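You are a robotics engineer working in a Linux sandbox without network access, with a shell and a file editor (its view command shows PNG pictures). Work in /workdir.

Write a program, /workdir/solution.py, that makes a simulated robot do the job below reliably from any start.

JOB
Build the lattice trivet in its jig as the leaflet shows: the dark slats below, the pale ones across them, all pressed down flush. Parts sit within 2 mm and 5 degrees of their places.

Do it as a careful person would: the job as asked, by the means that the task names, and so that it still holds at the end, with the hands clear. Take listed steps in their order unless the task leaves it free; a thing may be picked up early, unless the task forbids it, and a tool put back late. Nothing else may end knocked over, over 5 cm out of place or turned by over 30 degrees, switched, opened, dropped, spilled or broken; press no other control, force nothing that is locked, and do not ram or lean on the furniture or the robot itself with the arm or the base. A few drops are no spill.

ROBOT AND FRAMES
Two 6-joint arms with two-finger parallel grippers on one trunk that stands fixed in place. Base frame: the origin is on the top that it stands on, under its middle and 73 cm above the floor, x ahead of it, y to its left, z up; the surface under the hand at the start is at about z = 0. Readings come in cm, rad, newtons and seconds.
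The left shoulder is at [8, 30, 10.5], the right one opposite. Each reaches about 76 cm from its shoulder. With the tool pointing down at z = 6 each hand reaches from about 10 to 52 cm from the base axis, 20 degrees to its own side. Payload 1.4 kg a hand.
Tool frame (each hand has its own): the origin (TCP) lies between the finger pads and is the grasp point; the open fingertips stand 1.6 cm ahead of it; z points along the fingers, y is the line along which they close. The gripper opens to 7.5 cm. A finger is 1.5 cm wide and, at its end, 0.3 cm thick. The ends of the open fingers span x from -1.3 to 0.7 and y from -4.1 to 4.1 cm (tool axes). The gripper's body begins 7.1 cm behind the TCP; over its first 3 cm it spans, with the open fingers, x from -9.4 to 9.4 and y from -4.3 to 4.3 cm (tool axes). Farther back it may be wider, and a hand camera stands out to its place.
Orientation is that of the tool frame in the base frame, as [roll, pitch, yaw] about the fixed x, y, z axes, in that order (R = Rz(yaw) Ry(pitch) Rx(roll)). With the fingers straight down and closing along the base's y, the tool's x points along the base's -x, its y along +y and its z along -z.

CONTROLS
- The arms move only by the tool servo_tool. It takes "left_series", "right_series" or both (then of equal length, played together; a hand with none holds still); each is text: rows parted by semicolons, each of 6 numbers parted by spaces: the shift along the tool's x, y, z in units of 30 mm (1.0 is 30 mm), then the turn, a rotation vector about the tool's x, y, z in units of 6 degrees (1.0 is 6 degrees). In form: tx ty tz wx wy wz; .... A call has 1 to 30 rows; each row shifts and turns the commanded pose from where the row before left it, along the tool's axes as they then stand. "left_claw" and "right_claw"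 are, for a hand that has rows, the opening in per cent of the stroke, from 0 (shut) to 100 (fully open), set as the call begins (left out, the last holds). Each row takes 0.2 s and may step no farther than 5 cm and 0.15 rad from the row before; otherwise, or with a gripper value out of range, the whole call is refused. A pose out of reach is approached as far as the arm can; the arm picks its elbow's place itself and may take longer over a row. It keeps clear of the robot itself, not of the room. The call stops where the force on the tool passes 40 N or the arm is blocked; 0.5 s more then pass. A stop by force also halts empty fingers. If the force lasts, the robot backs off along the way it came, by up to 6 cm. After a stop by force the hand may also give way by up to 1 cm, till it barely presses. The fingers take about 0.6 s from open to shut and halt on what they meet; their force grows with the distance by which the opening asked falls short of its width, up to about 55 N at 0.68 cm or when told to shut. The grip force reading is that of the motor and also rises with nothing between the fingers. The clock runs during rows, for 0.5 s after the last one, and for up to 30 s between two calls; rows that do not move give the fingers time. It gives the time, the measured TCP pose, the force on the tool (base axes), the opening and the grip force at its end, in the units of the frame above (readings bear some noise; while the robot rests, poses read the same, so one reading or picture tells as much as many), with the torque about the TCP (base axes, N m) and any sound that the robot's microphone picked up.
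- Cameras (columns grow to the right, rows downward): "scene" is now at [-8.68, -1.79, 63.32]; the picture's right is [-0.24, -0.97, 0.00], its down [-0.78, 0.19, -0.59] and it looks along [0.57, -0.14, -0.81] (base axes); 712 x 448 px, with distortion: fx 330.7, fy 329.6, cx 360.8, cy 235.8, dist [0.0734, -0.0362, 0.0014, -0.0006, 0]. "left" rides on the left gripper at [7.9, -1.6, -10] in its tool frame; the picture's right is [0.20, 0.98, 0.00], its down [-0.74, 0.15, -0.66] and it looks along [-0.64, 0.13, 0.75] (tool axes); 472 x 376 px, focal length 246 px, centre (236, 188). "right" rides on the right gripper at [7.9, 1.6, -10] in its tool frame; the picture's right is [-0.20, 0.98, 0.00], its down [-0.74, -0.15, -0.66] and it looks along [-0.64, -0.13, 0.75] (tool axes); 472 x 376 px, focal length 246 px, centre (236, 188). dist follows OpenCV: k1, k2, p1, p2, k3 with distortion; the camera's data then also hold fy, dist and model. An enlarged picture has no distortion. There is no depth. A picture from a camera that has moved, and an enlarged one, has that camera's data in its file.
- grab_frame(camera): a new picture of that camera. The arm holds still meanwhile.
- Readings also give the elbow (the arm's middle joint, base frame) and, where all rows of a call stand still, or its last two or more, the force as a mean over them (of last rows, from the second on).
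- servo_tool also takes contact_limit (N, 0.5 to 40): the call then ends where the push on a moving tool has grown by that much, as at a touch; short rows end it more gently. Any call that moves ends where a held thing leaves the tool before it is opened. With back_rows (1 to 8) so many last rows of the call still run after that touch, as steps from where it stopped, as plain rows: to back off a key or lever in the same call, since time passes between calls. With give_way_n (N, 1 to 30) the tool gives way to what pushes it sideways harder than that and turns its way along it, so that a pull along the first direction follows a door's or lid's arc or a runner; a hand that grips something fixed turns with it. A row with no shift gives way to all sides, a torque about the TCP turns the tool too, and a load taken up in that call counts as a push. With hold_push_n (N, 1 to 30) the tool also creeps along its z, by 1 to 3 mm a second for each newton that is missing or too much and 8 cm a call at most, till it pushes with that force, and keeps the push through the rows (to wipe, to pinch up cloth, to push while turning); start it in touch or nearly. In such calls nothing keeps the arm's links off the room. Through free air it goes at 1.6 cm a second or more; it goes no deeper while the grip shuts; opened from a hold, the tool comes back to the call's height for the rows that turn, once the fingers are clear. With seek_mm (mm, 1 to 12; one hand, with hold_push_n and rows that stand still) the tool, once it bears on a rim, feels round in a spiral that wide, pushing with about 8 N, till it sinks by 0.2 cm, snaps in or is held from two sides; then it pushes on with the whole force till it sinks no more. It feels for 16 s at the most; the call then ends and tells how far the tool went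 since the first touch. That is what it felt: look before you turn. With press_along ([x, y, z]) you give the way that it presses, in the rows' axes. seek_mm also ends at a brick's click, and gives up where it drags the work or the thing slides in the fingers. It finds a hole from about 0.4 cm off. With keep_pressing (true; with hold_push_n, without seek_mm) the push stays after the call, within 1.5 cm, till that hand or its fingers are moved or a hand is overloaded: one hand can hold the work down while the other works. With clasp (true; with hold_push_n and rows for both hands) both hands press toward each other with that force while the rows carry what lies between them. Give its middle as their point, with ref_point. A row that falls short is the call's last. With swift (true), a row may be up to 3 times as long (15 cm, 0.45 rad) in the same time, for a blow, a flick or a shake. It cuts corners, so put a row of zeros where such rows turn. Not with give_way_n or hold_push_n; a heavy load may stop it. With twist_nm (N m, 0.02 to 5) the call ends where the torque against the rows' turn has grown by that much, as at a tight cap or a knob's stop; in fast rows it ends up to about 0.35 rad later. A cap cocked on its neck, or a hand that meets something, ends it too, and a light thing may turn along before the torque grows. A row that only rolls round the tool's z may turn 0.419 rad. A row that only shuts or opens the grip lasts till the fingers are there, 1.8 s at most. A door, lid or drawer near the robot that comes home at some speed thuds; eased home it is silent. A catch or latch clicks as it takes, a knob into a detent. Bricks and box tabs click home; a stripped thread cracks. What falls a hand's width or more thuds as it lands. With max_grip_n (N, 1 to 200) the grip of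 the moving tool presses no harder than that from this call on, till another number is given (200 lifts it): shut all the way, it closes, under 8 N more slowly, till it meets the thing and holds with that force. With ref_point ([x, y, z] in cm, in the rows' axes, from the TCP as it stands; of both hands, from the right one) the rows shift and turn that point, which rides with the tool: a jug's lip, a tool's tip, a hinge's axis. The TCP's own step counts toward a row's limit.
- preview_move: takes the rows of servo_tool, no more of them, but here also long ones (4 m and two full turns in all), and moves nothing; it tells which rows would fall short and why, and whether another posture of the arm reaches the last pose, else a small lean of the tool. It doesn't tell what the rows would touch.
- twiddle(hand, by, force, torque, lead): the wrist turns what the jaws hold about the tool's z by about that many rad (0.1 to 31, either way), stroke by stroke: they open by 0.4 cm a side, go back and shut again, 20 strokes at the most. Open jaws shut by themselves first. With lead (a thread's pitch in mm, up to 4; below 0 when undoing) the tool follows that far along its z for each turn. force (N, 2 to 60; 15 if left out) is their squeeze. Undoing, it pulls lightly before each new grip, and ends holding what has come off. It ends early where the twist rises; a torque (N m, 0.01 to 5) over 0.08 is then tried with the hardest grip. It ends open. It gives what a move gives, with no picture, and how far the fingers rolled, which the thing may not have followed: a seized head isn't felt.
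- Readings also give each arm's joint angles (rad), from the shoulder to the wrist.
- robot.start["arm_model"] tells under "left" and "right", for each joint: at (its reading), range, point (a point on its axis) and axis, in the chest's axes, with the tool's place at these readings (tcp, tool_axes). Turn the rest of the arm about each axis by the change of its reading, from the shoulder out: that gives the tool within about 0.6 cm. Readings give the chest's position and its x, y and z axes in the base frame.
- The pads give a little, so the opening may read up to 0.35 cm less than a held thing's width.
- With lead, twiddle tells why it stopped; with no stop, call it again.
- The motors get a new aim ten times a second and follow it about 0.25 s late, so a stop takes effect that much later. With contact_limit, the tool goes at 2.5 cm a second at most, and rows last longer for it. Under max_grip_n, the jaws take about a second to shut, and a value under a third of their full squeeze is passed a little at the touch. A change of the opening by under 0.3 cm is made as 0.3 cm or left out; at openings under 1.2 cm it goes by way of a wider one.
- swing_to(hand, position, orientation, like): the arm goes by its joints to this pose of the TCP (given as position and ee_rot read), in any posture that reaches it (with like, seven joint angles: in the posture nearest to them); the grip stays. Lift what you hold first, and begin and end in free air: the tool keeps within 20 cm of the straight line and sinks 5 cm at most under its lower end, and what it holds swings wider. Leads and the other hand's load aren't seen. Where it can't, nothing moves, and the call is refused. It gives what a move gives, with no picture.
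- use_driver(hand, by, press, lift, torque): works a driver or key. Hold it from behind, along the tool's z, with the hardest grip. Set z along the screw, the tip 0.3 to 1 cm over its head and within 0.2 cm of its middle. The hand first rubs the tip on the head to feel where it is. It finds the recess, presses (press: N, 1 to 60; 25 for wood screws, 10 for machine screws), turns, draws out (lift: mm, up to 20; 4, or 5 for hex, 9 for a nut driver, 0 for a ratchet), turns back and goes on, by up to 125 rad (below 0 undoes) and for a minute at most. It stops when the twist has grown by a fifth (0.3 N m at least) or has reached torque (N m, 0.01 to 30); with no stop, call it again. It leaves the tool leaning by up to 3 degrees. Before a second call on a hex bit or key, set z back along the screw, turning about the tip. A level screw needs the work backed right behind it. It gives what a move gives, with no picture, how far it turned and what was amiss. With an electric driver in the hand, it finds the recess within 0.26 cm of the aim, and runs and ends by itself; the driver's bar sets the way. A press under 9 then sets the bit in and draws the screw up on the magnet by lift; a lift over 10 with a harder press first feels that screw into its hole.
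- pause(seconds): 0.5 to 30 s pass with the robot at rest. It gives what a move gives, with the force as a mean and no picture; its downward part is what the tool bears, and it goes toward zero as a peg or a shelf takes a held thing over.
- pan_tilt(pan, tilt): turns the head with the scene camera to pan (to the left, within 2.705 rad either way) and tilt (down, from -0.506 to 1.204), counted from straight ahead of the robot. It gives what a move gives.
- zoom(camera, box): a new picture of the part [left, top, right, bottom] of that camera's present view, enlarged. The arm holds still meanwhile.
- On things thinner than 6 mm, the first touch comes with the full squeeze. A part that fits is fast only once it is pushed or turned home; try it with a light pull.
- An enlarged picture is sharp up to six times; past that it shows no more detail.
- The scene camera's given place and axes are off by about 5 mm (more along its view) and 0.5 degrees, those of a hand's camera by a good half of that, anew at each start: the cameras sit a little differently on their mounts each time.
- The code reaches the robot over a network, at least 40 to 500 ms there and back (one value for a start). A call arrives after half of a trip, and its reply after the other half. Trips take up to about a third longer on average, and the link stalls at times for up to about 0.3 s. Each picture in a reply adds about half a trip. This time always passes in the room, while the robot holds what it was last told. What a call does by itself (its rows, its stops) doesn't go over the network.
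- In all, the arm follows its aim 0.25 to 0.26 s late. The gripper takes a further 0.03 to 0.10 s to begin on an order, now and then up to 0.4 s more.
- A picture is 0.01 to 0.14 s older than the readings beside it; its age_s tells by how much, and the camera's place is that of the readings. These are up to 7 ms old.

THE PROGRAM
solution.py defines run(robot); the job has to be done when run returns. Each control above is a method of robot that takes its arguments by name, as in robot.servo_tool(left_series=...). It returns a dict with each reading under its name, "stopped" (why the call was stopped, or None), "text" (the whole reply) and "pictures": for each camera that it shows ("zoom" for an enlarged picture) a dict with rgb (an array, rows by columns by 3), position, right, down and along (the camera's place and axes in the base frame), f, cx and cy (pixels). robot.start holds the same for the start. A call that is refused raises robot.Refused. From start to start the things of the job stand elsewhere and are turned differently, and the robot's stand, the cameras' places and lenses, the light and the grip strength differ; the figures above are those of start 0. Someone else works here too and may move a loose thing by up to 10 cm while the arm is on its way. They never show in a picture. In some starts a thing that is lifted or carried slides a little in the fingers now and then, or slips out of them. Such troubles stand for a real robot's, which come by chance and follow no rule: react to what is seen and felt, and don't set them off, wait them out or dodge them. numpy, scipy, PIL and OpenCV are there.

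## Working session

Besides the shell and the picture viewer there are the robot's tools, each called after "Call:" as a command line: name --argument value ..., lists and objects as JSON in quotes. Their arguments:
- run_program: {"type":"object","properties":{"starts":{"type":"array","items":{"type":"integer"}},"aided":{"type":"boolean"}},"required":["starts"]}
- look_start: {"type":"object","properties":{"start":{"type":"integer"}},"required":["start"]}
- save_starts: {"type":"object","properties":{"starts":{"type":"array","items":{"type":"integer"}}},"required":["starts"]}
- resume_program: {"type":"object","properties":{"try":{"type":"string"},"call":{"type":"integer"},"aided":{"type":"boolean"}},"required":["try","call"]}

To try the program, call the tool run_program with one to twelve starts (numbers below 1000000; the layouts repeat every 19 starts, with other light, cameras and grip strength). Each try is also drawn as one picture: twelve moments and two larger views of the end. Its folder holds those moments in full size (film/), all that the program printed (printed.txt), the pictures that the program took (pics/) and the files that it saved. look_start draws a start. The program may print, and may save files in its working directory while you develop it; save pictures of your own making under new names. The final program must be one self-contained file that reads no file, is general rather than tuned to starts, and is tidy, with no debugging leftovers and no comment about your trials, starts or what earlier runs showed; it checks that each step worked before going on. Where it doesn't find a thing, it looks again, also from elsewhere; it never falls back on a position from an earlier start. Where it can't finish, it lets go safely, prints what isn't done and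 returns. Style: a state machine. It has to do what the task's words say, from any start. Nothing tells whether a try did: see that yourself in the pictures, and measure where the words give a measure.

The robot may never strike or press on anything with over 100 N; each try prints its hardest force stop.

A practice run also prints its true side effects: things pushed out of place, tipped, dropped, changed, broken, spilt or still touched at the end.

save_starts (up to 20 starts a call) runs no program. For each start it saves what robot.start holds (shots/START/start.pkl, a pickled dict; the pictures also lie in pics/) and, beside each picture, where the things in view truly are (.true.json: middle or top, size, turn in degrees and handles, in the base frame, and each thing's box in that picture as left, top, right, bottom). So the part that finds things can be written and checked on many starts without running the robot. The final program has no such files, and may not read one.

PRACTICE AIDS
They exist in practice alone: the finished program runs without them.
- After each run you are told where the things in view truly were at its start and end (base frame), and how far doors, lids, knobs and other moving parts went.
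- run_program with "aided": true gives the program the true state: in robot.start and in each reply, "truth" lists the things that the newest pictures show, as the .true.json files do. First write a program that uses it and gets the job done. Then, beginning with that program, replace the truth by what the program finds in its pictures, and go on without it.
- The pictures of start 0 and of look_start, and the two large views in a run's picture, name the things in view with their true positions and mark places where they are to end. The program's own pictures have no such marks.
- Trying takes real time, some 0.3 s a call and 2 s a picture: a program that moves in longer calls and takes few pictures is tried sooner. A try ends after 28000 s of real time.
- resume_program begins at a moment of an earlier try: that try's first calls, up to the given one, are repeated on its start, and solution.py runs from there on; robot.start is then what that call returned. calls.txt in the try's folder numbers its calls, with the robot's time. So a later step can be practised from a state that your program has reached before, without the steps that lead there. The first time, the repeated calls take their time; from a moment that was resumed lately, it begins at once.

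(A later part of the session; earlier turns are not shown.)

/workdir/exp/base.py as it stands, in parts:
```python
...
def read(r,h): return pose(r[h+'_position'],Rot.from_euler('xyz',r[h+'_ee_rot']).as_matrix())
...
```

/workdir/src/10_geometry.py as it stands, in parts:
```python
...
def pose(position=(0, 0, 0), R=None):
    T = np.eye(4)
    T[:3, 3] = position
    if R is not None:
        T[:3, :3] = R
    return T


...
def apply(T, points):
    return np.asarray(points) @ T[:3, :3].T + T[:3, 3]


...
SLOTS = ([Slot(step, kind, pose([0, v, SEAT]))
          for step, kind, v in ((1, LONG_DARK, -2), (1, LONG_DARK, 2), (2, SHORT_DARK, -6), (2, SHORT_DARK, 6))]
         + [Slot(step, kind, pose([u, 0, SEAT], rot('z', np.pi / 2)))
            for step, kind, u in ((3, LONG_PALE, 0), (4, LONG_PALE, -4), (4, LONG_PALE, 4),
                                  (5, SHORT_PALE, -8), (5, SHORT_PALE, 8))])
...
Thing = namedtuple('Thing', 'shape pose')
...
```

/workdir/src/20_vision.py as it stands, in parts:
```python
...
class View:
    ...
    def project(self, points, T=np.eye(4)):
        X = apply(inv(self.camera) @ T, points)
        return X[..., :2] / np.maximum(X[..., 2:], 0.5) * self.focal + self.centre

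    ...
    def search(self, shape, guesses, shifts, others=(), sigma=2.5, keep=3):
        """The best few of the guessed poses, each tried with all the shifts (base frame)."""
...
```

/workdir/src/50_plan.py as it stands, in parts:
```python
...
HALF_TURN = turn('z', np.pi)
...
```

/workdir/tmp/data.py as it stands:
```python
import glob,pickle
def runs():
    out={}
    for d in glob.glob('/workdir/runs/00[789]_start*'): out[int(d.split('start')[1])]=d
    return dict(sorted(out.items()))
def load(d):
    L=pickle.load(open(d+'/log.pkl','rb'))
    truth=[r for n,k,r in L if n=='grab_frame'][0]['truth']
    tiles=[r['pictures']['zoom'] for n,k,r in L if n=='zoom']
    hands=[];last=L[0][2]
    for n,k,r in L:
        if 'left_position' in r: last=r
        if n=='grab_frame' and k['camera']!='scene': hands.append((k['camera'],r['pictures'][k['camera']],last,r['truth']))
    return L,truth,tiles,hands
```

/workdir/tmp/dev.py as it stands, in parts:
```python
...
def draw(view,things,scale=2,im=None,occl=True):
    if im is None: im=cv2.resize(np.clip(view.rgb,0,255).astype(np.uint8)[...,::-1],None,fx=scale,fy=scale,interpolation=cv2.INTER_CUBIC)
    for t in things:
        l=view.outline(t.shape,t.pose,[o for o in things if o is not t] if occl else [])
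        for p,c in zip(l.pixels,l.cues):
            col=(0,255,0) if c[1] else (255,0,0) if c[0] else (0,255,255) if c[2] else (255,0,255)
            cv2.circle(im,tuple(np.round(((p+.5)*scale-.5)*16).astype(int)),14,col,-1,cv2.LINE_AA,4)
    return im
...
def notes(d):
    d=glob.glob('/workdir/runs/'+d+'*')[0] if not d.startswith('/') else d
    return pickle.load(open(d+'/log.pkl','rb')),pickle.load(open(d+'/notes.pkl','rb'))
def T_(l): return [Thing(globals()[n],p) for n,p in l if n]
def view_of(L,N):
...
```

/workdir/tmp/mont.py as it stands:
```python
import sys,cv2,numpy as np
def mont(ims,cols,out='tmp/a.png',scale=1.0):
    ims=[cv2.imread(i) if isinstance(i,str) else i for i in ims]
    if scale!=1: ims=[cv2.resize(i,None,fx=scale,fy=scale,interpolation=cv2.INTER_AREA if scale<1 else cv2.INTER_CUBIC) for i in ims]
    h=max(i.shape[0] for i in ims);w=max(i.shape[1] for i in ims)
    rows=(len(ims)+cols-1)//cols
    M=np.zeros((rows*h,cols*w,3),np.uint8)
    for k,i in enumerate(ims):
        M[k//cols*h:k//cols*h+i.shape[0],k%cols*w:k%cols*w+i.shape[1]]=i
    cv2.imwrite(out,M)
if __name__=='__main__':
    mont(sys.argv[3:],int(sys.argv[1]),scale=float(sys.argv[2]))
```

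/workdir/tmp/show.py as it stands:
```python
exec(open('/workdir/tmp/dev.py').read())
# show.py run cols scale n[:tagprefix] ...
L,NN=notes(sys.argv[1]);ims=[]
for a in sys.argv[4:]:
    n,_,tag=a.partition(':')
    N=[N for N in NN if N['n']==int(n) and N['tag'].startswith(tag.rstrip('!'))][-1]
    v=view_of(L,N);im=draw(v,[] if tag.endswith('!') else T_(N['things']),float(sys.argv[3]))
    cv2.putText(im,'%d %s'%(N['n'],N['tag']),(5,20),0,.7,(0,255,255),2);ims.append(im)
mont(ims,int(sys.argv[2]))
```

```bash
cd /workdir; cat > tmp/s.sh <<'EOF'
#!/bin/bash
# s.sh run from to : compact seat log
awk -v a=${2:-0} -v b=${3:-99999} '$1>=a && $1<=b' /workdir/runs/$1/debug.txt | grep -E "${4:-ERR|settled|plunged|pressed|verify |plan |TROUBLE|REPLY}" | grep -v "> " | sed -E 's/ lead \[[^]]*\]//; s/ +/ /g; s/\[ /[/g' | cut -c1-150
EOF
chmod +x tmp/s.sh; tmp/s.sh 017_start4 0 9999 "settled|plunged|pressed|verify |plan |TROUBLE|REPLY" | head -130
```

```text
36 plan left long dark slat att 0 cost 1.1 grip [2.49 -0. 1.53] [-0.05 0. -1. ] 2.7
53 settled [-0.02 0.02 0.83 -0.02 0.05 0.87]
54 plunged [0.04 -0. 0.42 0.04 0.02 0.46] [2.7 -1.2 1.8]
55 pressed [0.02 -0. 0.35 0.02 0.02 0.34] [1.3 -0.2 3.5]
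56 pressed [0.06 -0. 0.16 0.06 0.06 0.12] [-1.2 0.2 8. ]
62 verify 1 q 0.66 [0.06 0.03 0.05 0.06 -0. -0.12]
62 plan left long dark slat att 0 cost 1.4 grip [2.49 -0. 1.53] [-0.05 0. -1. ] 2.7
76 settled [-0.03 0.02 0.92 -0.03 -0.03 0.94]
77 plunged [-0.12 -0.11 0.6 -0.12 -0.17 0.49] [2. -1.5 2.1]
78 pressed [-0.14 -0.06 0.5 -0.14 -0.12 0.44] [2.1 -1. 4.3]
79 pressed [-0.19 -0.01 0.45 -0.19 -0.08 0.39] [1.9 -0.8 10. ]
87 settled [0.04 -0.03 0.81 0.04 0.01 0.8 ]
88 plunged [-0. -0.05 0.45 -0. -0.05 0.37] [2.2 -2.2 2. ]
89 pressed [-0.03 0.02 0.39 -0.03 0.06 0.21] [-1.2 0.1 1.9]
90 pressed [-0.02 0.07 0.18 -0.02 0.1 -0. ] [0.8 -0.3 8.7]
96 verify 0 q 0.67 [0.03 -0.02 0.02 0.03 0.05 -0.11]
96 plan left short dark slat att 0 cost 1.1 grip [2.49 -0. 1.53] [-0.05 0. -1. ] 2.7
110 settled [-0.04 -0.01 0.65 -0.04 -0.01 0.77]
111 plunged [0.05 -0.02 0.14 0.05 -0.05 0.13] [0.5 -2.8 1.4]
112 pressed [0.02 0.03 0.13 0.01 0. 0.07] [0.3 -1.3 3.5]
113 pressed [0.02 0.05 0.07 0.02 0.05 -0.06] [-2.2 1.1 8.3]
119 verify 3 q 0.63 [0.03 0.06 0.04 0.03 0.05 -0.02]
119 plan left short dark slat att 0 cost 1.6 grip [2.5 -0. 1.57] [-0.17 0. -0.98] 2.7
133 settled [0.06 -0. 0.87 0.06 -0.01 0.89]
134 plunged [-0.02 -0.03 0.35 -0.02 -0.04 0.34] [-1.6 0.4 -0.2]
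135 pressed [0.09 0.03 -0.05 0.09 0.06 -0. ] [-2.3 1.5 1.8]
136 pressed [0.12 0.05 -0.16 0.12 0.08 -0.11] [0.6 -1.5 9.6]
142 verify 2 q 0.67 [0.04 0.05 0.02 0.04 0.04 -0.07]
152 plan right long pale slat att 0 cost 1.5 grip [4.5 -0. 1.57] [-0.17 0. -0.98] 2.7
168 settled [0.02 -0.06 1.53 0.02 -0.06 1.57]
169 plunged [0.01 -0.01 1.26 0.01 -0.05 1.17] [2.7 2.9 4.2]
170 pressed [0.01 0.05 1.12 0.01 0.01 1.13] [-2.6 -2.7 2.3]
171 pressed [0.04 0.09 0.94 0.04 0.04 1.03] [0.5 -0.1 7.2]
181 settled [-0.02 -0.01 1.31 -0.02 -0.02 1.3 ]
182 plunged [0.03 -0.01 1.29 0.03 -0.01 1.23] [2.1 2.5 2.4]
183 pressed [0.04 0.1 1.24 0.04 0.04 1.19] [-0.3 -1.1 2. ]
184 pressed [0.05 0.16 1.08 0.05 0.09 1.1 ] [1.2 1.5 6.5]
193 settled [-0.04 0.01 1.55 -0.04 -0.01 1.55]
194 plunged [0.1 0.02 0.97 0.1 0.02 0.97] [1.7 0.9 1.1]
195 pressed [0.1 0.21 0.19 0.1 0.15 0.4 ] [-0.8 0.3 -0.1]
196 pressed [0.13 0.22 -0.23 0.13 0.19 0.04] [-1.1 -0.2 7.3]
202 verify 4 q 0.86 [0.06 -0.05 -0.03 0.06 0.05 0.06]
202 plan right long pale slat att 0 cost 1.5 grip [4.5 -0. 1.57] [-0.17 0. -0.98] 2.7
217 settled [-0.01 0.01 1.56 -0.01 0.02 1.49]
218 plunged [0.1 0.03 0.77 0.1 0.05 0.79] [0.7 1.2 0.3]
219 pressed [0.14 0.14 0.07 0.14 0.12 0.29] [-0.1 0.8 -0.4]
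220 pressed [0.2 0.11 -0.31 0.19 0.1 -0.01] [1.6 2. 7.6]
226 verify 5 q 0.87 [0.05 -0.06 -0.04 0.05 -0.01 -0.01]
226 plan right long pale slat att 0 cost 1.8 grip [-4.53 0. 1.59] [0.29 0. -0.96] 2.7
234 TROUBLE the fingers did not close on the long pale slat as they should
247 plan right long pale slat att 0 cost 1.8 grip [-4.53 0. 1.59] [0.29 0. -0.96] 2.7
261 settled [0.03 -0.03 1.6 0.03 -0.03 1.59]
262 plunged [-0.02 -0.01 0.89 -0.02 0. 0.88] [0.1 -0.2 -0.1]
263 pressed [-0.14 -0.1 0.32 -0.14 -0.11 0.1 ] [1.9 1.3 0.9]
264 pressed [-0.18 -0.17 -0.12 -0.18 -0.15 -0.42] [-0.3 -1. 4.6]
270 verify 6 q 0.86 [0.05 -0.02 -0.02 0.05 -0.05 -0.03]
270 plan right short pale slat att 0 cost 0.9 grip [-0.49 0. 1.53] [0.05 0. -1. ] 2.7
287 settled [0.05 0. 1.59 0.05 0.02 1.58]
288 plunged [-0.04 -0.04 0.53 -0.04 -0.07 0.51] [1. -0.5 0.2]
289 pressed [-0.03 -0.11 0.07 -0.03 -0.14 -0.02] [0.3 0. 1.7]
290 pressed [0.02 -0.18 -0.06 0.02 -0.23 -0.19] [-6.3 -4.3 5.5]
296 verify 7 q 0.79 [0.04 -0.01 0.04 0.04 0. 0.06]
296 plan right short pale slat att 0 cost 1.9 grip [0.55 -0. 1.55] [-0.52 0. -0.86] 2.7
317 settled [0.04 -0.04 1.49 0.04 -0.04 1.49]
318 plunged [-0.03 -0.05 1.08 -0.03 -0.06 1.08] [2. 4.9 3. ]
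319 pressed [0.03 0.01 0.95 0.03 -0. 1.02] [-1.3 -1. 2.2]
320 pressed [0.09 0.04 0.74 0.09 0.04 0.89] [-0.3 1.8 7.9]
346 settled [-0.01 -0.06 1.6 -0.01 -0.03 1.6 ]
347 plunged [-0. -0.03 1.11 -0. -0.04 1.09] [2.7 5.1 2.3]
348 pressed [0.26 0.02 -0.05 0.26 0.02 0.13] [-1.2 -1.9 -0.3]
349 pressed [0.4 -0.03 -0.35 0.4 -0.01 -0.08] [0.7 1.7 7.9]
355 verify 8 q 0.84 [0.43 -0.05 0.25 0.43 -0.07 0.23]
355 TROUBLE the short pale slat does not sit flush
355 plan left short pale slat att 0 cost 3.7 grip [0.58 -0. 1.99] [-0.41 0. -0.91] 2.7
375 settled [0.04 -0.01 1.38 0.04 0.01 1.39]
376 plunged [0. 0.01 1.12 0. 0. 1.12] [0.7 -1.9 4.6]
377 pressed [0.07 0.08 1.1 0.07 0.04 1.1 ] [-0.6 0.3 4.4]
378 pressed [0.23 0.12 1.02 0.23 0.08 1.05] [2.1 -1.8 9.3]
386 settled [0.04 0.01 1.42 0.04 -0.02 1.42]
387 plunged [-0.04 -0.01 1.26 -0.04 -0.04 1.25] [1.7 -1.1 6.3]
388 pressed [0.01 0.01 1.23 0.01 -0.04 1.25] [-1.2 -0.4 3.5]
389 pressed [0.11 0.07 1.11 0.11 0.01 1.17] [0.5 0.3 9.9]
405 settled [-0.01 0.04 1.42 -0.01 0.03 1.44]
406 plunged [-0. 0.09 1.32 -0. 0.08 1.32] [0.6 -0.4 3.8]
407 pressed [0.06 0.17 1.28 0.06 0.14 1.3 ] [-0.3 0.1 5.2]
408 pressed [0.13 0.16 1.19 0.13 0.12 1.25] [2.6 -1.3 10.8]
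417 settled [0.01 0.06 1.41 0.01 0.07 1.39]
418 plunged [-0.03 0.08 1.4 -0.03 0.02 1.33] [1.8 -1.4 6.6]
419 pressed [0.02 0.09 1.39 0.02 0. 1.33] [0. -0.9 4. ]
420 pressed [0.13 0.12 1.3 0.12 0.03 1.28] [-1. 1.6 8. ]
436 settled [-0.15 -0.12 1.43 -0.15 -0.13 1.41]
437 plunged [-0.16 -0.1 1.37 -0.16 -0.12 1.35] [2.1 -2.9 6.2]
438 pressed [-0.11 -0.06 1.34 -0.11 -0.07 1.35] [-2.3 0.4 4.4]
439 pressed [-0.02 -0.02 1.25 -0.02 -0.05 1.3 ] [-0.3 0.7 7.9]
470 settled [-0.14 0.14 1.51 -0.14 0.16 1.48]
471 plunged [-0.18 0.13 1.52 -0.18 0.11 1.33] [-0.9 0.4 5.9]
472 pressed [-0.15 0.08 1.53 -0.16 0.08 1.31] [0.7 0.2 4.8]
473 pressed [-0.06 0.12 1.45 -0.06 0.1 1.23] [-1.3 1. 9.5]
476 TROUBLE the short pale slat does not go into its slot
481 plan left short pale slat att 0 cost 1.0 grip [0.49 -0. 1.53] [-0.05 0. -1. ] 2.7
497 settled [0.02 0.03 1.55 0.02 0.04 1.51]
498 plunged [0. 0.03 0.7 0. 0.03 0.71] [0. 0.6 0.6]
499 pressed [0.01 -0.09 0.07 0.01 -0.07 0.15] [0.2 -0.9 2.3]
500 pressed [-0.02 -0.16 -0.03 -0.02 -0.13 0.03] [-0.6 0.5 8.4]
506 verify 8 q 0.85 [0.02 0.02 0.02 0.02 0.02 0.06]
515 TROUBLE a short pale slat does not sit in its place
515 plan left short pale slat att 0 cost 3.6 grip [0.56 -0. 1.79] [-0.41 0. -0.91] 2.7
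533 settled [0.01 0. 1.4 0.01 0.01 1.41]
534 plunged [0.01 -0.03 0.63 0.01 -0.02 0.64] [0.1 0.6 -0.2]
535 pressed [0.11 -0.04 0.51 0.11 -0.04 0.52] [-0.7 1.7 4. ]
536 pressed [0.19 -0.04 0.38 0.19 -0.04 0.43] [1.2 -1.9 10.5]
549 settled [0.02 -0. 1.39 0.02 -0.04 1.41]
550 plunged [0.02 0.07 0.72 0.02 0.03 0.72] [1.1 -2.9 0.8]
551 pressed [0.08 0.08 0.61 0.08 0.02 0.62] [1.6 -3.4 6.9]
552 pressed [0.2 0.11 0.47 0.2 0.04 0.53] [-1.3 -0.2 8.6]
567 settled [0.05 -0.03 1.63 0.05 -0.04 1.62]
568 plunged [-0.05 0.07 0.69 -0.05 0.06 0.66] [1.8 -2.6 1.3]
569 pressed [0.05 -0.05 0.57 0.05 -0.06 0.59] [0.7 -0.6 4.6]
570 pressed [0.14 -0.02 0.44 0.14 -0.04 0.48] [0.6 -2.6 9.5]
581 settled [-0.04 0.02 1.53 -0.04 0.02 1.52]
582 plunged [-0.05 0.14 0.93 -0.05 0.13 0.92] [1.4 -2. 1.1]
583 pressed [0.02 -0.06 0.64 0.02 -0.08 0.68] [0.8 -1.2 2.2]
584 pressed [0.26 0.06 0.45 0.26 -0.01 0.52] [-0.6 1.8 9. ]
593 settled [0.01 0.17 1.58 0.01 0.18 1.58]
594 plunged [0. 0.16 0.69 0. 0.18 0.67] [2.3 -2.2 2.3]
595 pressed [0.04 0.13 0.6 0.04 0.14 0.58] [-0.4 0.8 3.9]
596 pressed [0.07 0.1 0.46 0.07 0.12 0.51] [1.2 -1.9 10.6]
605 settled [-0.18 0.17 1.49 -0.18 0.16 1.45]
606 plunged [-0.2 0.15 0.69 -0.2 0.14 0.69] [1.6 -2.1 0.2]
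607 pressed [-0.04 0.13 0.56 -0.04 0.12 0.59] [0.6 -2. 5.1]
```

View /workdir/runs/017_start13/film.png

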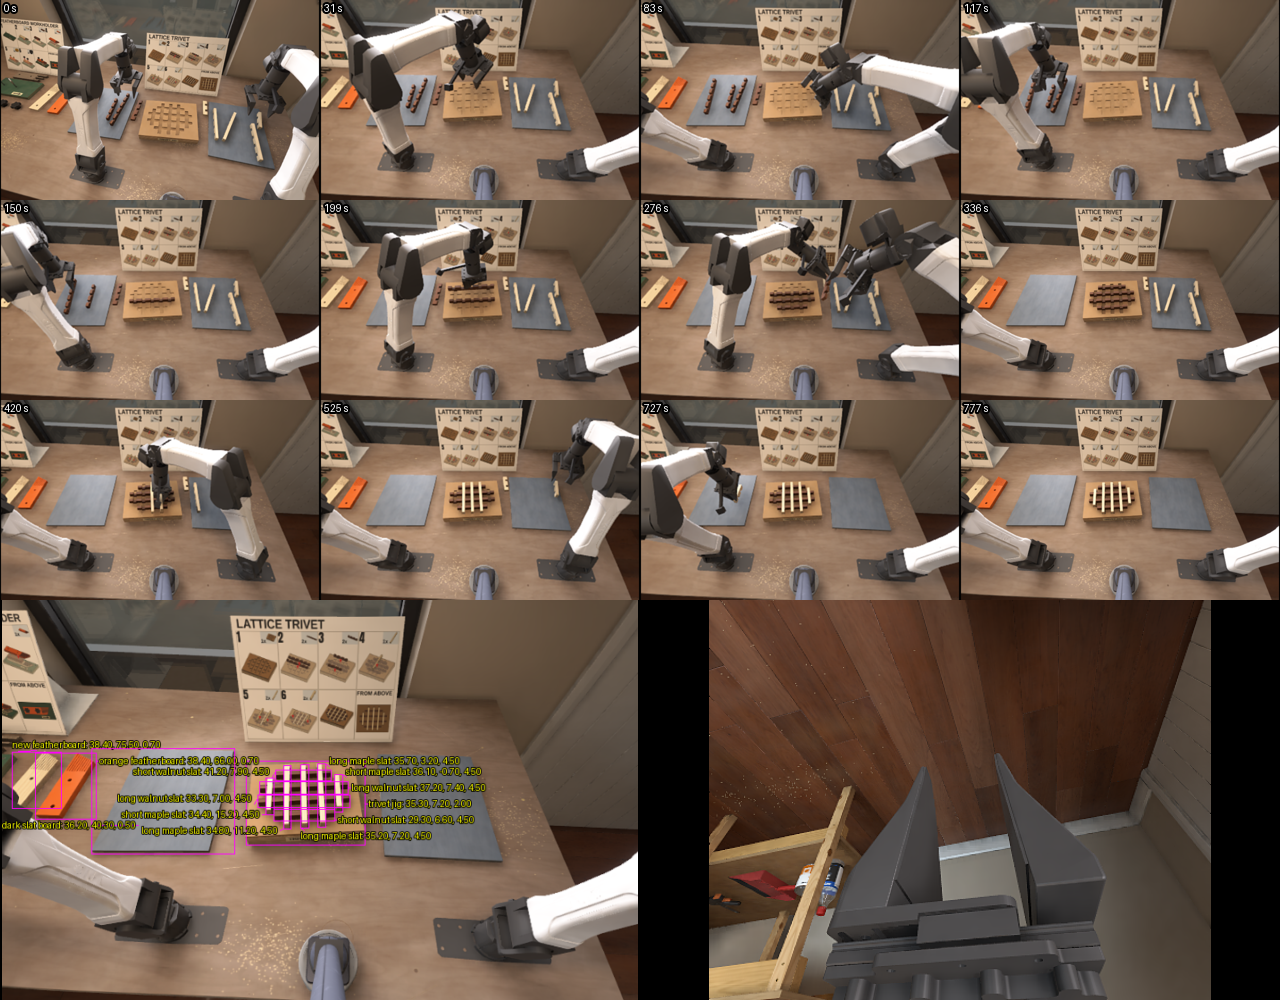

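```bash
cd /workdir; tmp/s.sh 017_start4 225 240 "." ; tmp/s.sh 017_start4 296 380 "lying|held|jig q|ERR|gap|grasp"; tmp/s.sh 017_start4 505 530 "inspect|lying|gap"; grep -B3 "TROUBLE the fingers" runs/017_start13/debug.txt; python tmp/show.py 017_start4 3 1.3 298:lying 310:jig 355:verify 355:verify! 357:lying 506:verify 2>&1 | tail -1
```

```text
226 jig q 0.69/603 [-0. 0.09 -0.06 0.23 -0.38 0.35]
226 verify 5 q 0.87 [0.05 -0.06 -0.04 0.05 -0.01 -0.01]
226 plan right long pale slat att 0 cost 1.8 grip [-4.53 0. 1.59] [0.29 0. -0.96] 2.7
228 lying q 0.74/124 [-0.34 -0.2 -0. -0.55 0.06 0.09]
233 at grasp [0.03 -0.04 -0.02] [-0.02 -0.04 0.02 0.1 -0.27 0.12]
234 gap 0.0 held [-3.83 0.06 2.84]
234 TROUBLE the fingers did not close on the long pale slat as they should
296 jig q 0.72/543 [-0.01 0.18 -0.17 0.29 -0.34 0.11]
298 lying q 0.60/67 [0.26 0.28 0.04 0.05 -0.1 -0.24]
301 at grasp [-0.05 0.03 -0.05] [0.07 0.03 0.02 -0.25 0.17 0.05]
302 gap 1.1 held [0.25 -0.04 1.6 ]
305 held q 0.61/31 [0.07 -0.01 0.03 -0.15 -0.01 0.01]
305 jig q 0.70/513 [0.2 -0.08 0.27 0.07 -0.38 -0.2 ]
305 ERR [0.32 -0.12 3.95 0.32 -0.07 4.03] F [5.4 10.7 2.1]
308 held q 0.62/32 [-0. -0. -0. -0.07 0. 0.07]
308 jig q 0.63/477 [-0.04 -0.06 0.16 0.08 -0.26 -0.6 ]
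308 ERR [0.01 -0.41 3.15 0. -0.36 3.08] F [3.9 7. 1.6]
321 held q 0.60/31 [0.02 -0.01 0.01 -0.11 0. -0.04]
321 jig q 0.64/431 [-0.09 0.07 -0.15 0.56 -0.12 -0.27]
321 ERR [-0.05 0.02 1.12 -0.05 -0.05 1.19] F [-0.3 1.8 7.9]
326 held q 0.62/30 [0.04 -0.01 0.02 -0.07 -0. 0.02]
326 jig q 0.64/475 [0.06 0.05 0.12 0.09 -0.18 -0.31]
326 ERR [0.08 0.02 2.43 0.08 0.06 2.51] F [1.4 3.1 0.6]
340 held q 0.62/31 [0.02 -0.01 0.01 -0.06 0. 0.05]
340 jig q 0.61/469 [0.01 -0.01 0.15 -0.04 -0.31 -0.42]
340 ERR [0.15 -0.02 2.25 0.15 0.01 2.3 ] F [1.8 3.5 0.5]
350 held q 0.64/30 [0.03 -0. 0.02 0.01 0. -0.06]
350 jig q 0.62/398 [0.02 0.2 -0.15 0.46 -0.17 -0.17]
350 ERR [0.2 0. 0.02 0.19 -0.03 0.22] F [0.7 1.7 7.9]
355 jig q 0.73/552 [0.2 -0.19 0.24 0.25 -0.11 -0.46]
360 lying q 0.89/56 [-0.17 0.06 -0.05 -0.63 -1.17 -0.33]
362 at grasp [-0.08 0. -0.05] [0.09 0. 0.02 -0.03 0.08 0.17]
363 gap 1.07 held [0.18 -0. 2.03]
366 held q 0.63/34 [-0.16 0.04 -0.18 -0.03 0.02 0.63]
366 jig q 0.75/453 [0.17 0.06 -0.09 0.33 0.01 -0.39]
366 ERR [-0.01 0.05 4.28 -0.01 0.17 4.28] F [1. -0.8 1.1]
369 held q 0.78/33 [0.04 0.02 0.04 -0.1 0. 0.09]
369 jig q 0.67/445 [0.17 0.02 -0.04 0.26 -0.11 -0.33]
369 ERR [0.11 -0.06 2.42 0.11 -0.01 2.43] F [0.7 -0.3 -0.1]
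379 held q 0.77/34 [0.06 0.01 0.07 -0.11 -0.01 -0.15]
379 jig q 0.70/407 [0.09 0.23 -0.21 0.49 -0.03 -0.45]
379 ERR [0.11 0.05 1.28 0.11 0.01 1.28] F [2.1 -1.8 9.3]
515 inspect 4 True q 0.93 [0.01 0.01 0.01 0.01 -0.01 -0.06]
515 inspect 5 True q 0.49 [-0.02 -0.08 0.16 -0.02 -0.02 0.12]
515 inspect 6 True q 0.90 [0.01 0.03 -0.05 0.01 0.02 -0.02]
515 inspect 7 True q 0.35 [0. 0.09 0.25 0. 0.13 0.27]
515 inspect 8 True q 0.82 [0. 0.02 0. 0. 0.02 -0.01]
518 lying q 0.81/66 [0.23 -0.1 -0.08 -0.68 -0.89 -0.04]
522 gap 1.07 held [0.2 0.01 2. ]
60 lying q 0.73/133 [-0.24  0.33  0.11  0.24  0.29 -0.01]
62 at grasp [-0.11 -0.06 -0.1 ] [ 0.13 -0.04  0.1   0.12 -0.08 -0.13]
63 gap 0.0 held [-2.53  0.04  1.56]
63 TROUBLE the fingers did not close on the long dark slat as they should
IndexError: list index out of range
```

```bash
cd /workdir; python tmp/show.py 017_start4 3 1.2 298:lying 350:jig 355:verify 355:jig 379:jig 228:lying; python - <<'EOF'
import pickle
for r,ns in (('017_start4',range(226,238)),('017_start13',range(58,67))):
    L=pickle.load(open('/workdir/runs/%s/log.pkl'%r,'rb'))
    for n in ns:
        name,k,rep=L[n]
        t=[(x['name'],x.get('middle')) for x in rep.get('truth',[]) if 'long' in x['name']] if rep.get('truth') else None
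        print(n,name,{a:b for a,b in k.items() if 'claw' in a},rep.get('clock'),rep.get('left_finger_gap'),rep.get('right_finger_gap'),t)
EOF
```

```text
226 grab_frame {} None None None [('long walnut slat', None), ('long walnut slat', None), ('long maple slat', None), ('long maple slat', None), ('long maple slat', None)]
227 servo_tool {'right_claw': 100.0} 401.2 7.47 7.5 [('long walnut slat', None), ('long walnut slat', None), ('long maple slat', None), ('long maple slat', None), ('long maple slat', None)]
228 grab_frame {} None None None [('long walnut slat', None), ('long walnut slat', None), ('long maple slat', None), ('long maple slat', None), ('long maple slat', None)]
229 servo_tool {'right_claw': 36.00000000000001} 403.8 7.47 2.76 [('long walnut slat', None), ('long walnut slat', None), ('long maple slat', None), ('long maple slat', None), ('long maple slat', None)]
230 servo_tool {} 404.9 7.47 2.76 [('long walnut slat', None), ('long walnut slat', None), ('long maple slat', None), ('long maple slat', None), ('long maple slat', None)]
231 servo_tool {} 405.9 7.47 2.76 [('long walnut slat', None), ('long walnut slat', None), ('long maple slat', None), ('long maple slat', None), ('long maple slat', None)]
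232 servo_tool {} 407.6 7.47 2.76 [('long walnut slat', None), ('long walnut slat', None), ('long maple slat', None), ('long maple slat', None), ('long maple slat', None)]
233 servo_tool {} 408.7 7.47 2.76 [('long walnut slat', None), ('long walnut slat', None), ('long maple slat', None), ('long maple slat', None), ('long maple slat', None)]
234 servo_tool {'right_claw': 0.0} 410.4 7.47 0.0 [('long walnut slat', None), ('long walnut slat', None), ('long maple slat', None), ('long maple slat', None), ('long maple slat', None)]
235 pause {} 412.1 7.47 0.0 [('long walnut slat', None), ('long walnut slat', None), ('long maple slat', None), ('long maple slat', None), ('long maple slat', None)]
236 servo_tool {'right_claw': 16.0} 413.6 7.47 1.2 [('long walnut slat', None), ('long walnut slat', None), ('long maple slat', None), ('long maple slat', None), ('long maple slat', None)]
237 servo_tool {} 415.1 7.47 1.2 [('long walnut slat', None), ('long walnut slat', None), ('long maple slat', None), ('long maple slat', None), ('long maple slat', None)]
58 grab_frame {} None None None [('long walnut slat', None), ('long walnut slat', None), ('long maple slat', None), ('long maple slat', None), ('long maple slat', None)]
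59 servo_tool {'left_claw': 100.0} 150.1 7.49 7.49 [('long walnut slat', None), ('long walnut slat', None), ('long maple slat', None), ('long maple slat', None), ('long maple slat', None)]
60 grab_frame {} None None None [('long walnut slat', None), ('long walnut slat', None), ('long maple slat', None), ('long maple slat', None), ('long maple slat', None)]
61 servo_tool {'left_claw': 36.00000000000001} 152.6 2.69 7.49 [('long walnut slat', None), ('long walnut slat', None), ('long maple slat', None), ('long maple slat', None), ('long maple slat', None)]
62 servo_tool {} 154.3 2.69 7.49 [('long walnut slat', None), ('long walnut slat', None), ('long maple slat', None), ('long maple slat', None), ('long maple slat', None)]
63 servo_tool {'left_claw': 0.0} 156.0 0.0 7.49 [('long walnut slat', None), ('long walnut slat', None), ('long maple slat', None), ('long maple slat', None), ('long maple slat', None)]
64 pause {} 157.7 0.0 7.49 [('long walnut slat', None), ('long walnut slat', None), ('long maple slat', None), ('long maple slat', None), ('long maple slat', None)]
65 servo_tool {'left_claw': 16.0} 159.3 1.2 7.49 [('long walnut slat', None), ('long walnut slat', None), ('long maple slat', None), ('long maple slat', None), ('long maple slat', None)]
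66 servo_tool {} 160.8 1.2 7.49 [('long walnut slat', None), ('long walnut slat', None), ('long maple slat', None), ('long maple slat', None), ('long maple slat', None)]
```

View /workdir/tmp/a.png

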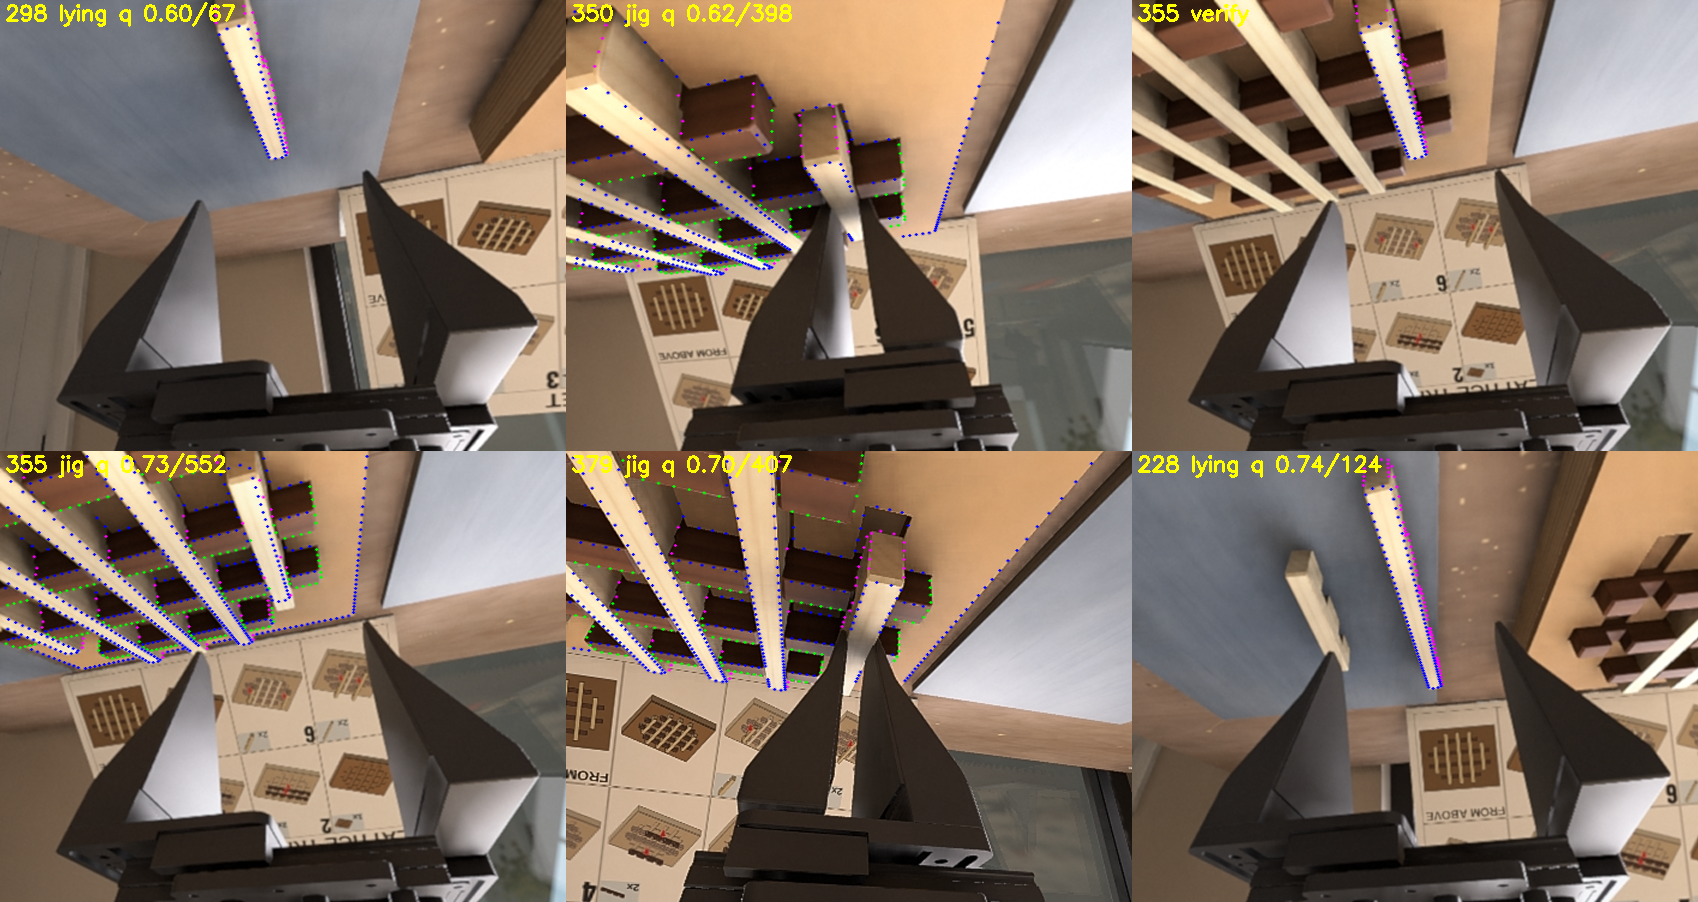

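```bash
cd /workdir; python - <<'EOF'
import pickle
for r,ns,key in (('017_start4',(224,228,245,246,247,249,250),'long maple'),('017_start13',(9,58,60,74,75,76,78,79),'long walnut')):
    L=pickle.load(open('/workdir/runs/%s/log.pkl'%r,'rb'))
    for n in ns:
        name,k,rep=L[n]
        t=[{a:b for a,b in x.items() if a not in('name','box','size','handles')} for x in rep.get('truth',[]) if key in x['name']]
        print(n,name,[list(x.values())[:2] for x in t])
EOF
tmp/s.sh 017_start4 245 256 "lying|gap|grasp|survey"|cut -c1-300; tmp/s.sh 017_start13 0 82 "lying|gap|grasp|plan"
```

```text
224 servo_tool [[[38.3, -16.8, 2.0], 6.0], [[37.9, 0.1, 4.5], 0.0], [[38.0, 4.1, 4.5], 0.0]]
228 grab_frame [[[38.3, -16.8, 2.0], 6.0], [[37.9, 0.1, 4.5], 0.0], [[38.0, 4.1, 4.5], 0.0]]
245 zoom [[[35.3, -20.0, 2.0], 5.0], [[37.9, 0.1, 4.5], 0.0], [[38.0, 4.1, 4.5], 0.0]]
246 zoom [[[35.3, -20.0, 2.0], 5.0], [[37.9, 0.1, 4.5], 0.0], [[38.0, 4.1, 4.5], 0.0]]
247 zoom [[[35.3, -20.0, 2.0], 5.0], [[37.9, 0.1, 4.5], 0.0], [[38.0, 4.1, 4.5], 0.0]]
249 grab_frame [[[35.3, -20.0, 2.0], 5.0], [[37.9, 0.1, 4.5], 0.0], [[38.0, 4.1, 4.5], 0.0]]
250 servo_tool [[[35.3, -20.0, 2.0], 5.0], [[37.9, 0.1, 4.5], 0.0], [[38.0, 4.1, 4.5], 0.0]]
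9 zoom [[[36.2, 47.0, 2.0], -170.0], [[37.6, 33.3, 2.0], 177.0]]
58 grab_frame [[[36.2, 47.0, 2.0], -170.0], [[33.3, 6.9, 4.5], 96.0]]
60 grab_frame [[[36.2, 47.0, 2.0], -170.0], [[33.3, 6.9, 4.5], 96.0]]
74 zoom [[[31.2, 41.4, 2.0], -168.0], [[33.3, 6.9, 4.5], 96.0]]
75 zoom [[[31.2, 41.4, 2.0], -168.0], [[33.3, 6.9, 4.5], 96.0]]
76 servo_tool [[[31.2, 41.4, 2.0], -168.0], [[33.3, 6.9, 4.5], 96.0]]
78 servo_tool [[[31.2, 41.4, 2.0], -168.0], [[33.3, 6.9, 4.5], 96.0]]
79 servo_tool [[[31.2, 41.4, 2.0], -168.0], [[33.3, 6.9, 4.5], 96.0]]
247 survey jig q 0.71 [-0.02 0.01 0. 0. 0. 0.19]
247 survey 3 6 [('long pale slat', ([35.77, -20.51, 1.99]), 0), ('short pale slat', ([38.41, -23.63, 2. ]), 0), ('short pale slat', ([33.26, -39.83, 2
249 lying q 0.76/124 [-0.53 -0.03 0.05 -0.75 0.31 0.19]
251 at grasp [-0.11 -0.06 -0.02] [0.11 -0.05 -0.01 -0.05 -0.28 -0.09]
252 gap 1.1 held [-3.96 0.04 2.88]
36 plan left long dark slat att 0 cost 1.1 grip [2.49 -0. 1.53] [-0.05 0. -1. ] 2.7
40 lying q 0.75/137 [0.2 -0.14 0.05 -0.08 -0.5 -0.19]
42 at grasp [0.01 -0.02 -0.02] [-0.01 -0.02 0.02 0.06 -0.12 0.05]
43 gap 1.1 held [-2.39 0.02 1.64]
58 plan left long dark slat att 0 cost 1.2 grip [-2.49 0. 1.53] [0.05 0. -1. ] 2.7
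60 lying q 0.73/133 [-0.24 0.33 0.11 0.24 0.29 -0.01]
62 at grasp [-0.11 -0.06 -0.1 ] [0.13 -0.04 0.1 0.12 -0.08 -0.13]
63 gap 0.0 held [-2.53 0.04 1.56]
75 plan left long dark slat att 0 cost 1.2 grip [-2.49 0. 1.53] [0.05 0. -1. ] 2.7
77 lying q 0.75/134 [-0.13 0.18 0.09 0.08 0.2 -0.24]
79 at grasp [0.04 -0.01 0.02] [-0.03 -0.02 -0.02 0.04 -0.05 0.29]
80 gap 1.1 held [-2.37 0.03 1.67]
```

```bash
cd /workdir; cat > tmp/att.py <<'EOF'
import sys,re,glob,numpy as np
np.set_printoptions(precision=2,suppress=True,linewidth=200)
def vec(s): return np.array([float(x) for x in re.search(r'\[([^\]]*)\]',s).group(1).split()])
for d in sum((sorted(glob.glob('/workdir/runs/'+a+'*')) for a in sys.argv[1:]),[]):
    print(d.split('/')[-1]);line='';pl=None;wait=False
    for l in open(d+'/debug.txt'):
        w=l.split()
        if len(w)<2: continue
        if w[1]=='plan':
            if line: print(line)
            z=vec(l[l.index(']',l.index('grip'))+1:]);g=vec(l[l.index('grip'):])
            line='%4s %s %s %s a%s g%+.1f z(%+.2f)'%(w[0],w[2][0],w[3][0],w[4][0],w[7],g[0],z[0])
        elif w[1]=='plunged': pl=vec(l);wait=True
        elif w[1]=='ERR' and wait:
            e=vec(l);wait=False
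            line+=' |%+.2f %+.2f>%+.2f %+.2f z%.2f'%(pl[0],pl[[1,4]].mean(),e[0],e[[1,4]].mean(),e[[2,5]].mean())
        elif w[1]=='verify':
            try: e=vec(l);line+=' V%s %s %+.2f z%.2f,%.2f'%(w[2],w[4],e[0],e[2],e[5])
            except Exception: line+=' V?'
        elif w[1]=='TROUBLE': line+=' T:'+' '.join(w[2:])[-45:]
        elif w[1]=='>' and w[2] in('hand_over','lay_down','drag','search'): line+=' '+w[2]
    print(line)
EOF
python tmp/att.py 017
```

```text
017_start13
  36 l l d a0 g+2.5 z(-0.05) |+0.10 -0.01>+0.03 +0.05 z0.06 V1 0.66 +0.02 z-0.00,-0.10
  58 l l d a0 g-2.5 z(+0.05) T:ot close on the long dark slat as they should
  75 l l d a0 g-2.5 z(+0.05) |-0.06 +0.09>-0.04 -0.00 z0.15 V0 0.69 +0.04 z0.03,-0.04
  97 l s d a0 g-2.5 z(+0.05) |+0.03 -0.02>-0.05 -0.02 z0.07 V3 0.60 +0.02 z0.02,-0.00
 116 l s d a1 g+5.4 z(+0.05) hand_over |+0.03 +0.00>+0.00 +0.01 z0.01 V2 0.67 +0.00 z0.08,0.00
 162 r l p a0 g-4.5 z(+0.05) |-0.01 -0.02>-0.10 -0.07 z-0.03 V4 0.88 +0.06 z-0.05,0.00
 190 r l p a0 g+4.5 z(-0.05) |+0.02 +0.02>-0.05 +0.02 z1.13 |+0.09 +0.04>+0.12 +0.04 z0.03 V5 0.89 +0.05 z-0.05,-0.01
 224 r l p a0 g-4.5 z(+0.29) |+0.03 -0.02>+0.01 -0.07 z1.19 |-0.02 +0.00>-0.24 -0.10 z0.06 V6 0.87 +0.07 z-0.01,0.00
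 285 r s p a0 g+0.5 z(-0.17) |+0.00 -0.03>+0.10 +0.04 z0.08 V7 0.84 +0.03 z0.03,0.05
 312 r s p a3 g+3.2 z(+0.29) hand_over |+0.01 -0.06>+0.04 -0.04 z1.37 |+0.05 -0.01>+0.03 +0.00 z1.32 |+0.12 +0.04>+0.08 +0.01 z1.31 |+0.04 +0.04>-0.03 +0.01 z1.38 |+0.16 -0.08>+0.16 -0.02 z1.30 |-0.14 -0.10>-0.31 +0.04 z0.15 |+0.20 +0.08>+0.17 +0.01 z1.29 T:the short pale slat does not go into its slot lay_down
 432 l s p a0 g-0.5 z(+0.29) |-0.07 +0.03>-0.12 +0.04 z0.04 V8 0.84 +0.05 z0.04,0.06
017_start4
  36 l l d a0 g+2.5 z(-0.05) |+0.04 +0.01>+0.05 +0.04 z0.23 V1 0.66 +0.06 z0.05,-0.12
  62 l l d a0 g+2.5 z(-0.05) |-0.12 -0.14>-0.17 -0.09 z0.55 |-0.00 -0.05>+0.05 +0.01 z0.20 V0 0.67 +0.03 z0.02,-0.11
  96 l s d a0 g+2.5 z(-0.05) |+0.05 -0.04>-0.03 +0.04 z0.10 V3 0.63 +0.03 z0.04,-0.02
 119 l s d a0 g+2.5 z(-0.17) |-0.02 -0.04>+0.05 +0.04 z0.02 V2 0.67 +0.04 z0.02,-0.07
 152 r l p a0 g+4.5 z(-0.17) |+0.01 -0.03>+0.00 -0.01 z1.20 |+0.03 -0.01>-0.05 +0.05 z1.23 |+0.10 +0.02>+0.20 +0.05 z0.05 V4 0.86 +0.06 z-0.03,0.06
 202 r l p a0 g+4.5 z(-0.17) |+0.10 +0.04>+0.17 +0.03 z0.02 V5 0.87 +0.05 z-0.04,-0.01
 226 r l p a0 g-4.5 z(+0.29) T:ot close on the long pale slat as they should
 247 r l p a0 g-4.5 z(+0.29) |-0.02 -0.01>-0.08 -0.06 z-0.03 V6 0.86 +0.05 z-0.02,-0.03
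 270 r s p a0 g-0.5 z(+0.05) |-0.04 -0.06>-0.04 -0.03 z0.07 V7 0.79 +0.04 z0.04,0.06
 296 r s p a0 g+0.6 z(-0.52) |-0.03 -0.06>-0.05 -0.02 z1.16 |-0.00 -0.04>+0.20 -0.01 z0.12 V8 0.84 +0.43 z0.25,0.23 T:the short pale slat does not sit flush
 355 l s p a0 g+0.6 z(-0.41) |+0.00 +0.01>+0.11 +0.03 z1.28 |-0.04 -0.03>+0.08 +0.09 z1.37 |-0.00 +0.08>-0.01 +0.06 z1.44 |-0.03 +0.05>+0.02 +0.07 z1.42 |-0.16 -0.11>-0.09 +0.07 z1.44 |-0.18 +0.12>-0.25 +0.04 z1.52 T:the short pale slat does not go into its slot lay_down
 481 l s p a0 g+0.5 z(-0.05) |+0.00 +0.03>+0.01 -0.04 z0.10 V8 0.85 +0.02 z0.02,0.06 T:a short pale slat does not sit in its place
 515 l s p a0 g+0.6 z(-0.41) |+0.01 -0.03>+0.10 +0.06 z0.60 |+0.02 +0.05>+0.03 +0.06 z0.63 |-0.05 +0.07>+0.07 +0.04 z0.64 |-0.05 +0.14>+0.03 -0.03 z0.64 |+0.00 +0.17>-0.03 +0.17 z0.64 |-0.20 +0.15>-0.08 +0.17 z0.64 |+0.09 -0.07>+0.10 -0.05 z0.64 T:the short pale slat does not go into its slot lay_down
 630 r s p a0 g-0.5 z(+0.17) |-0.12 -0.03>-0.20 -0.26 z0.50 |-0.04 +0.02>-0.12 +0.07 z0.50 V7 0.72 +0.23 z0.48,0.47 T:the short pale slat does not sit flush
 674 r s p a0 g+0.6 z(-0.41) T:the jig is not where it was
```

```bash
cd /workdir; cat > tmp/t17.py <<'EOF'
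exec(open('/workdir/tmp/dev.py').read())
ims=[]
for run,ns in (('017_start4',(197,265,291)),('017_start13',(None,))):
  L,NN=notes(run)
  if ns==(None,):
      ns=[NN[i-3]['n'] for i,N in enumerate(NN) if N['tag']=='verify' and N['seated'] and len(N['seated'])>=4][1:4]
  for i,N in enumerate(NN):
    if N['tag'].startswith('jig') and N['n'] in ns:
        v=view_of(L,N);th=T_(N['things']);jig=th[0].pose;kind,T=th[-1]
        place=min((jig@s.pose@w for s in SLOTS if s.kind is kind for w in (pose(),HALF_TURN)),key=lambda P:abs(P-T).sum())
        e=min((apply(place,[s*kind.length/2,0,0.6]) for s in (1,-1)),key=lambda p:np.linalg.norm(p-v.camera[:3,3]))
        c=v.project(e[None])[0].astype(int);k=7
        im=draw(v,[Thing(kind,place)],k)
        for a,b in itertools.combinations(itertools.product((-1,1),repeat=3),2):
            if sum(x!=y for x,y in zip(a,b))==1:
                p=v.project(np.array([a,b])*[kind.length/2,.6,1.1],place)
                cv2.line(im,*[tuple(int(x) for x in (q+.5)*k) for q in p],(0,0,255),1)
        im=cv2.copyMakeBorder(im,400,400,400,400,0)
        ims.append(im[400+(c[1]-35)*k:400+(c[1]+35)*k,400+(c[0]-32)*k:400+(c[0]+32)*k])
mont(ims,3)
EOF
python tmp/t17.py
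```

```text
(no output)
```

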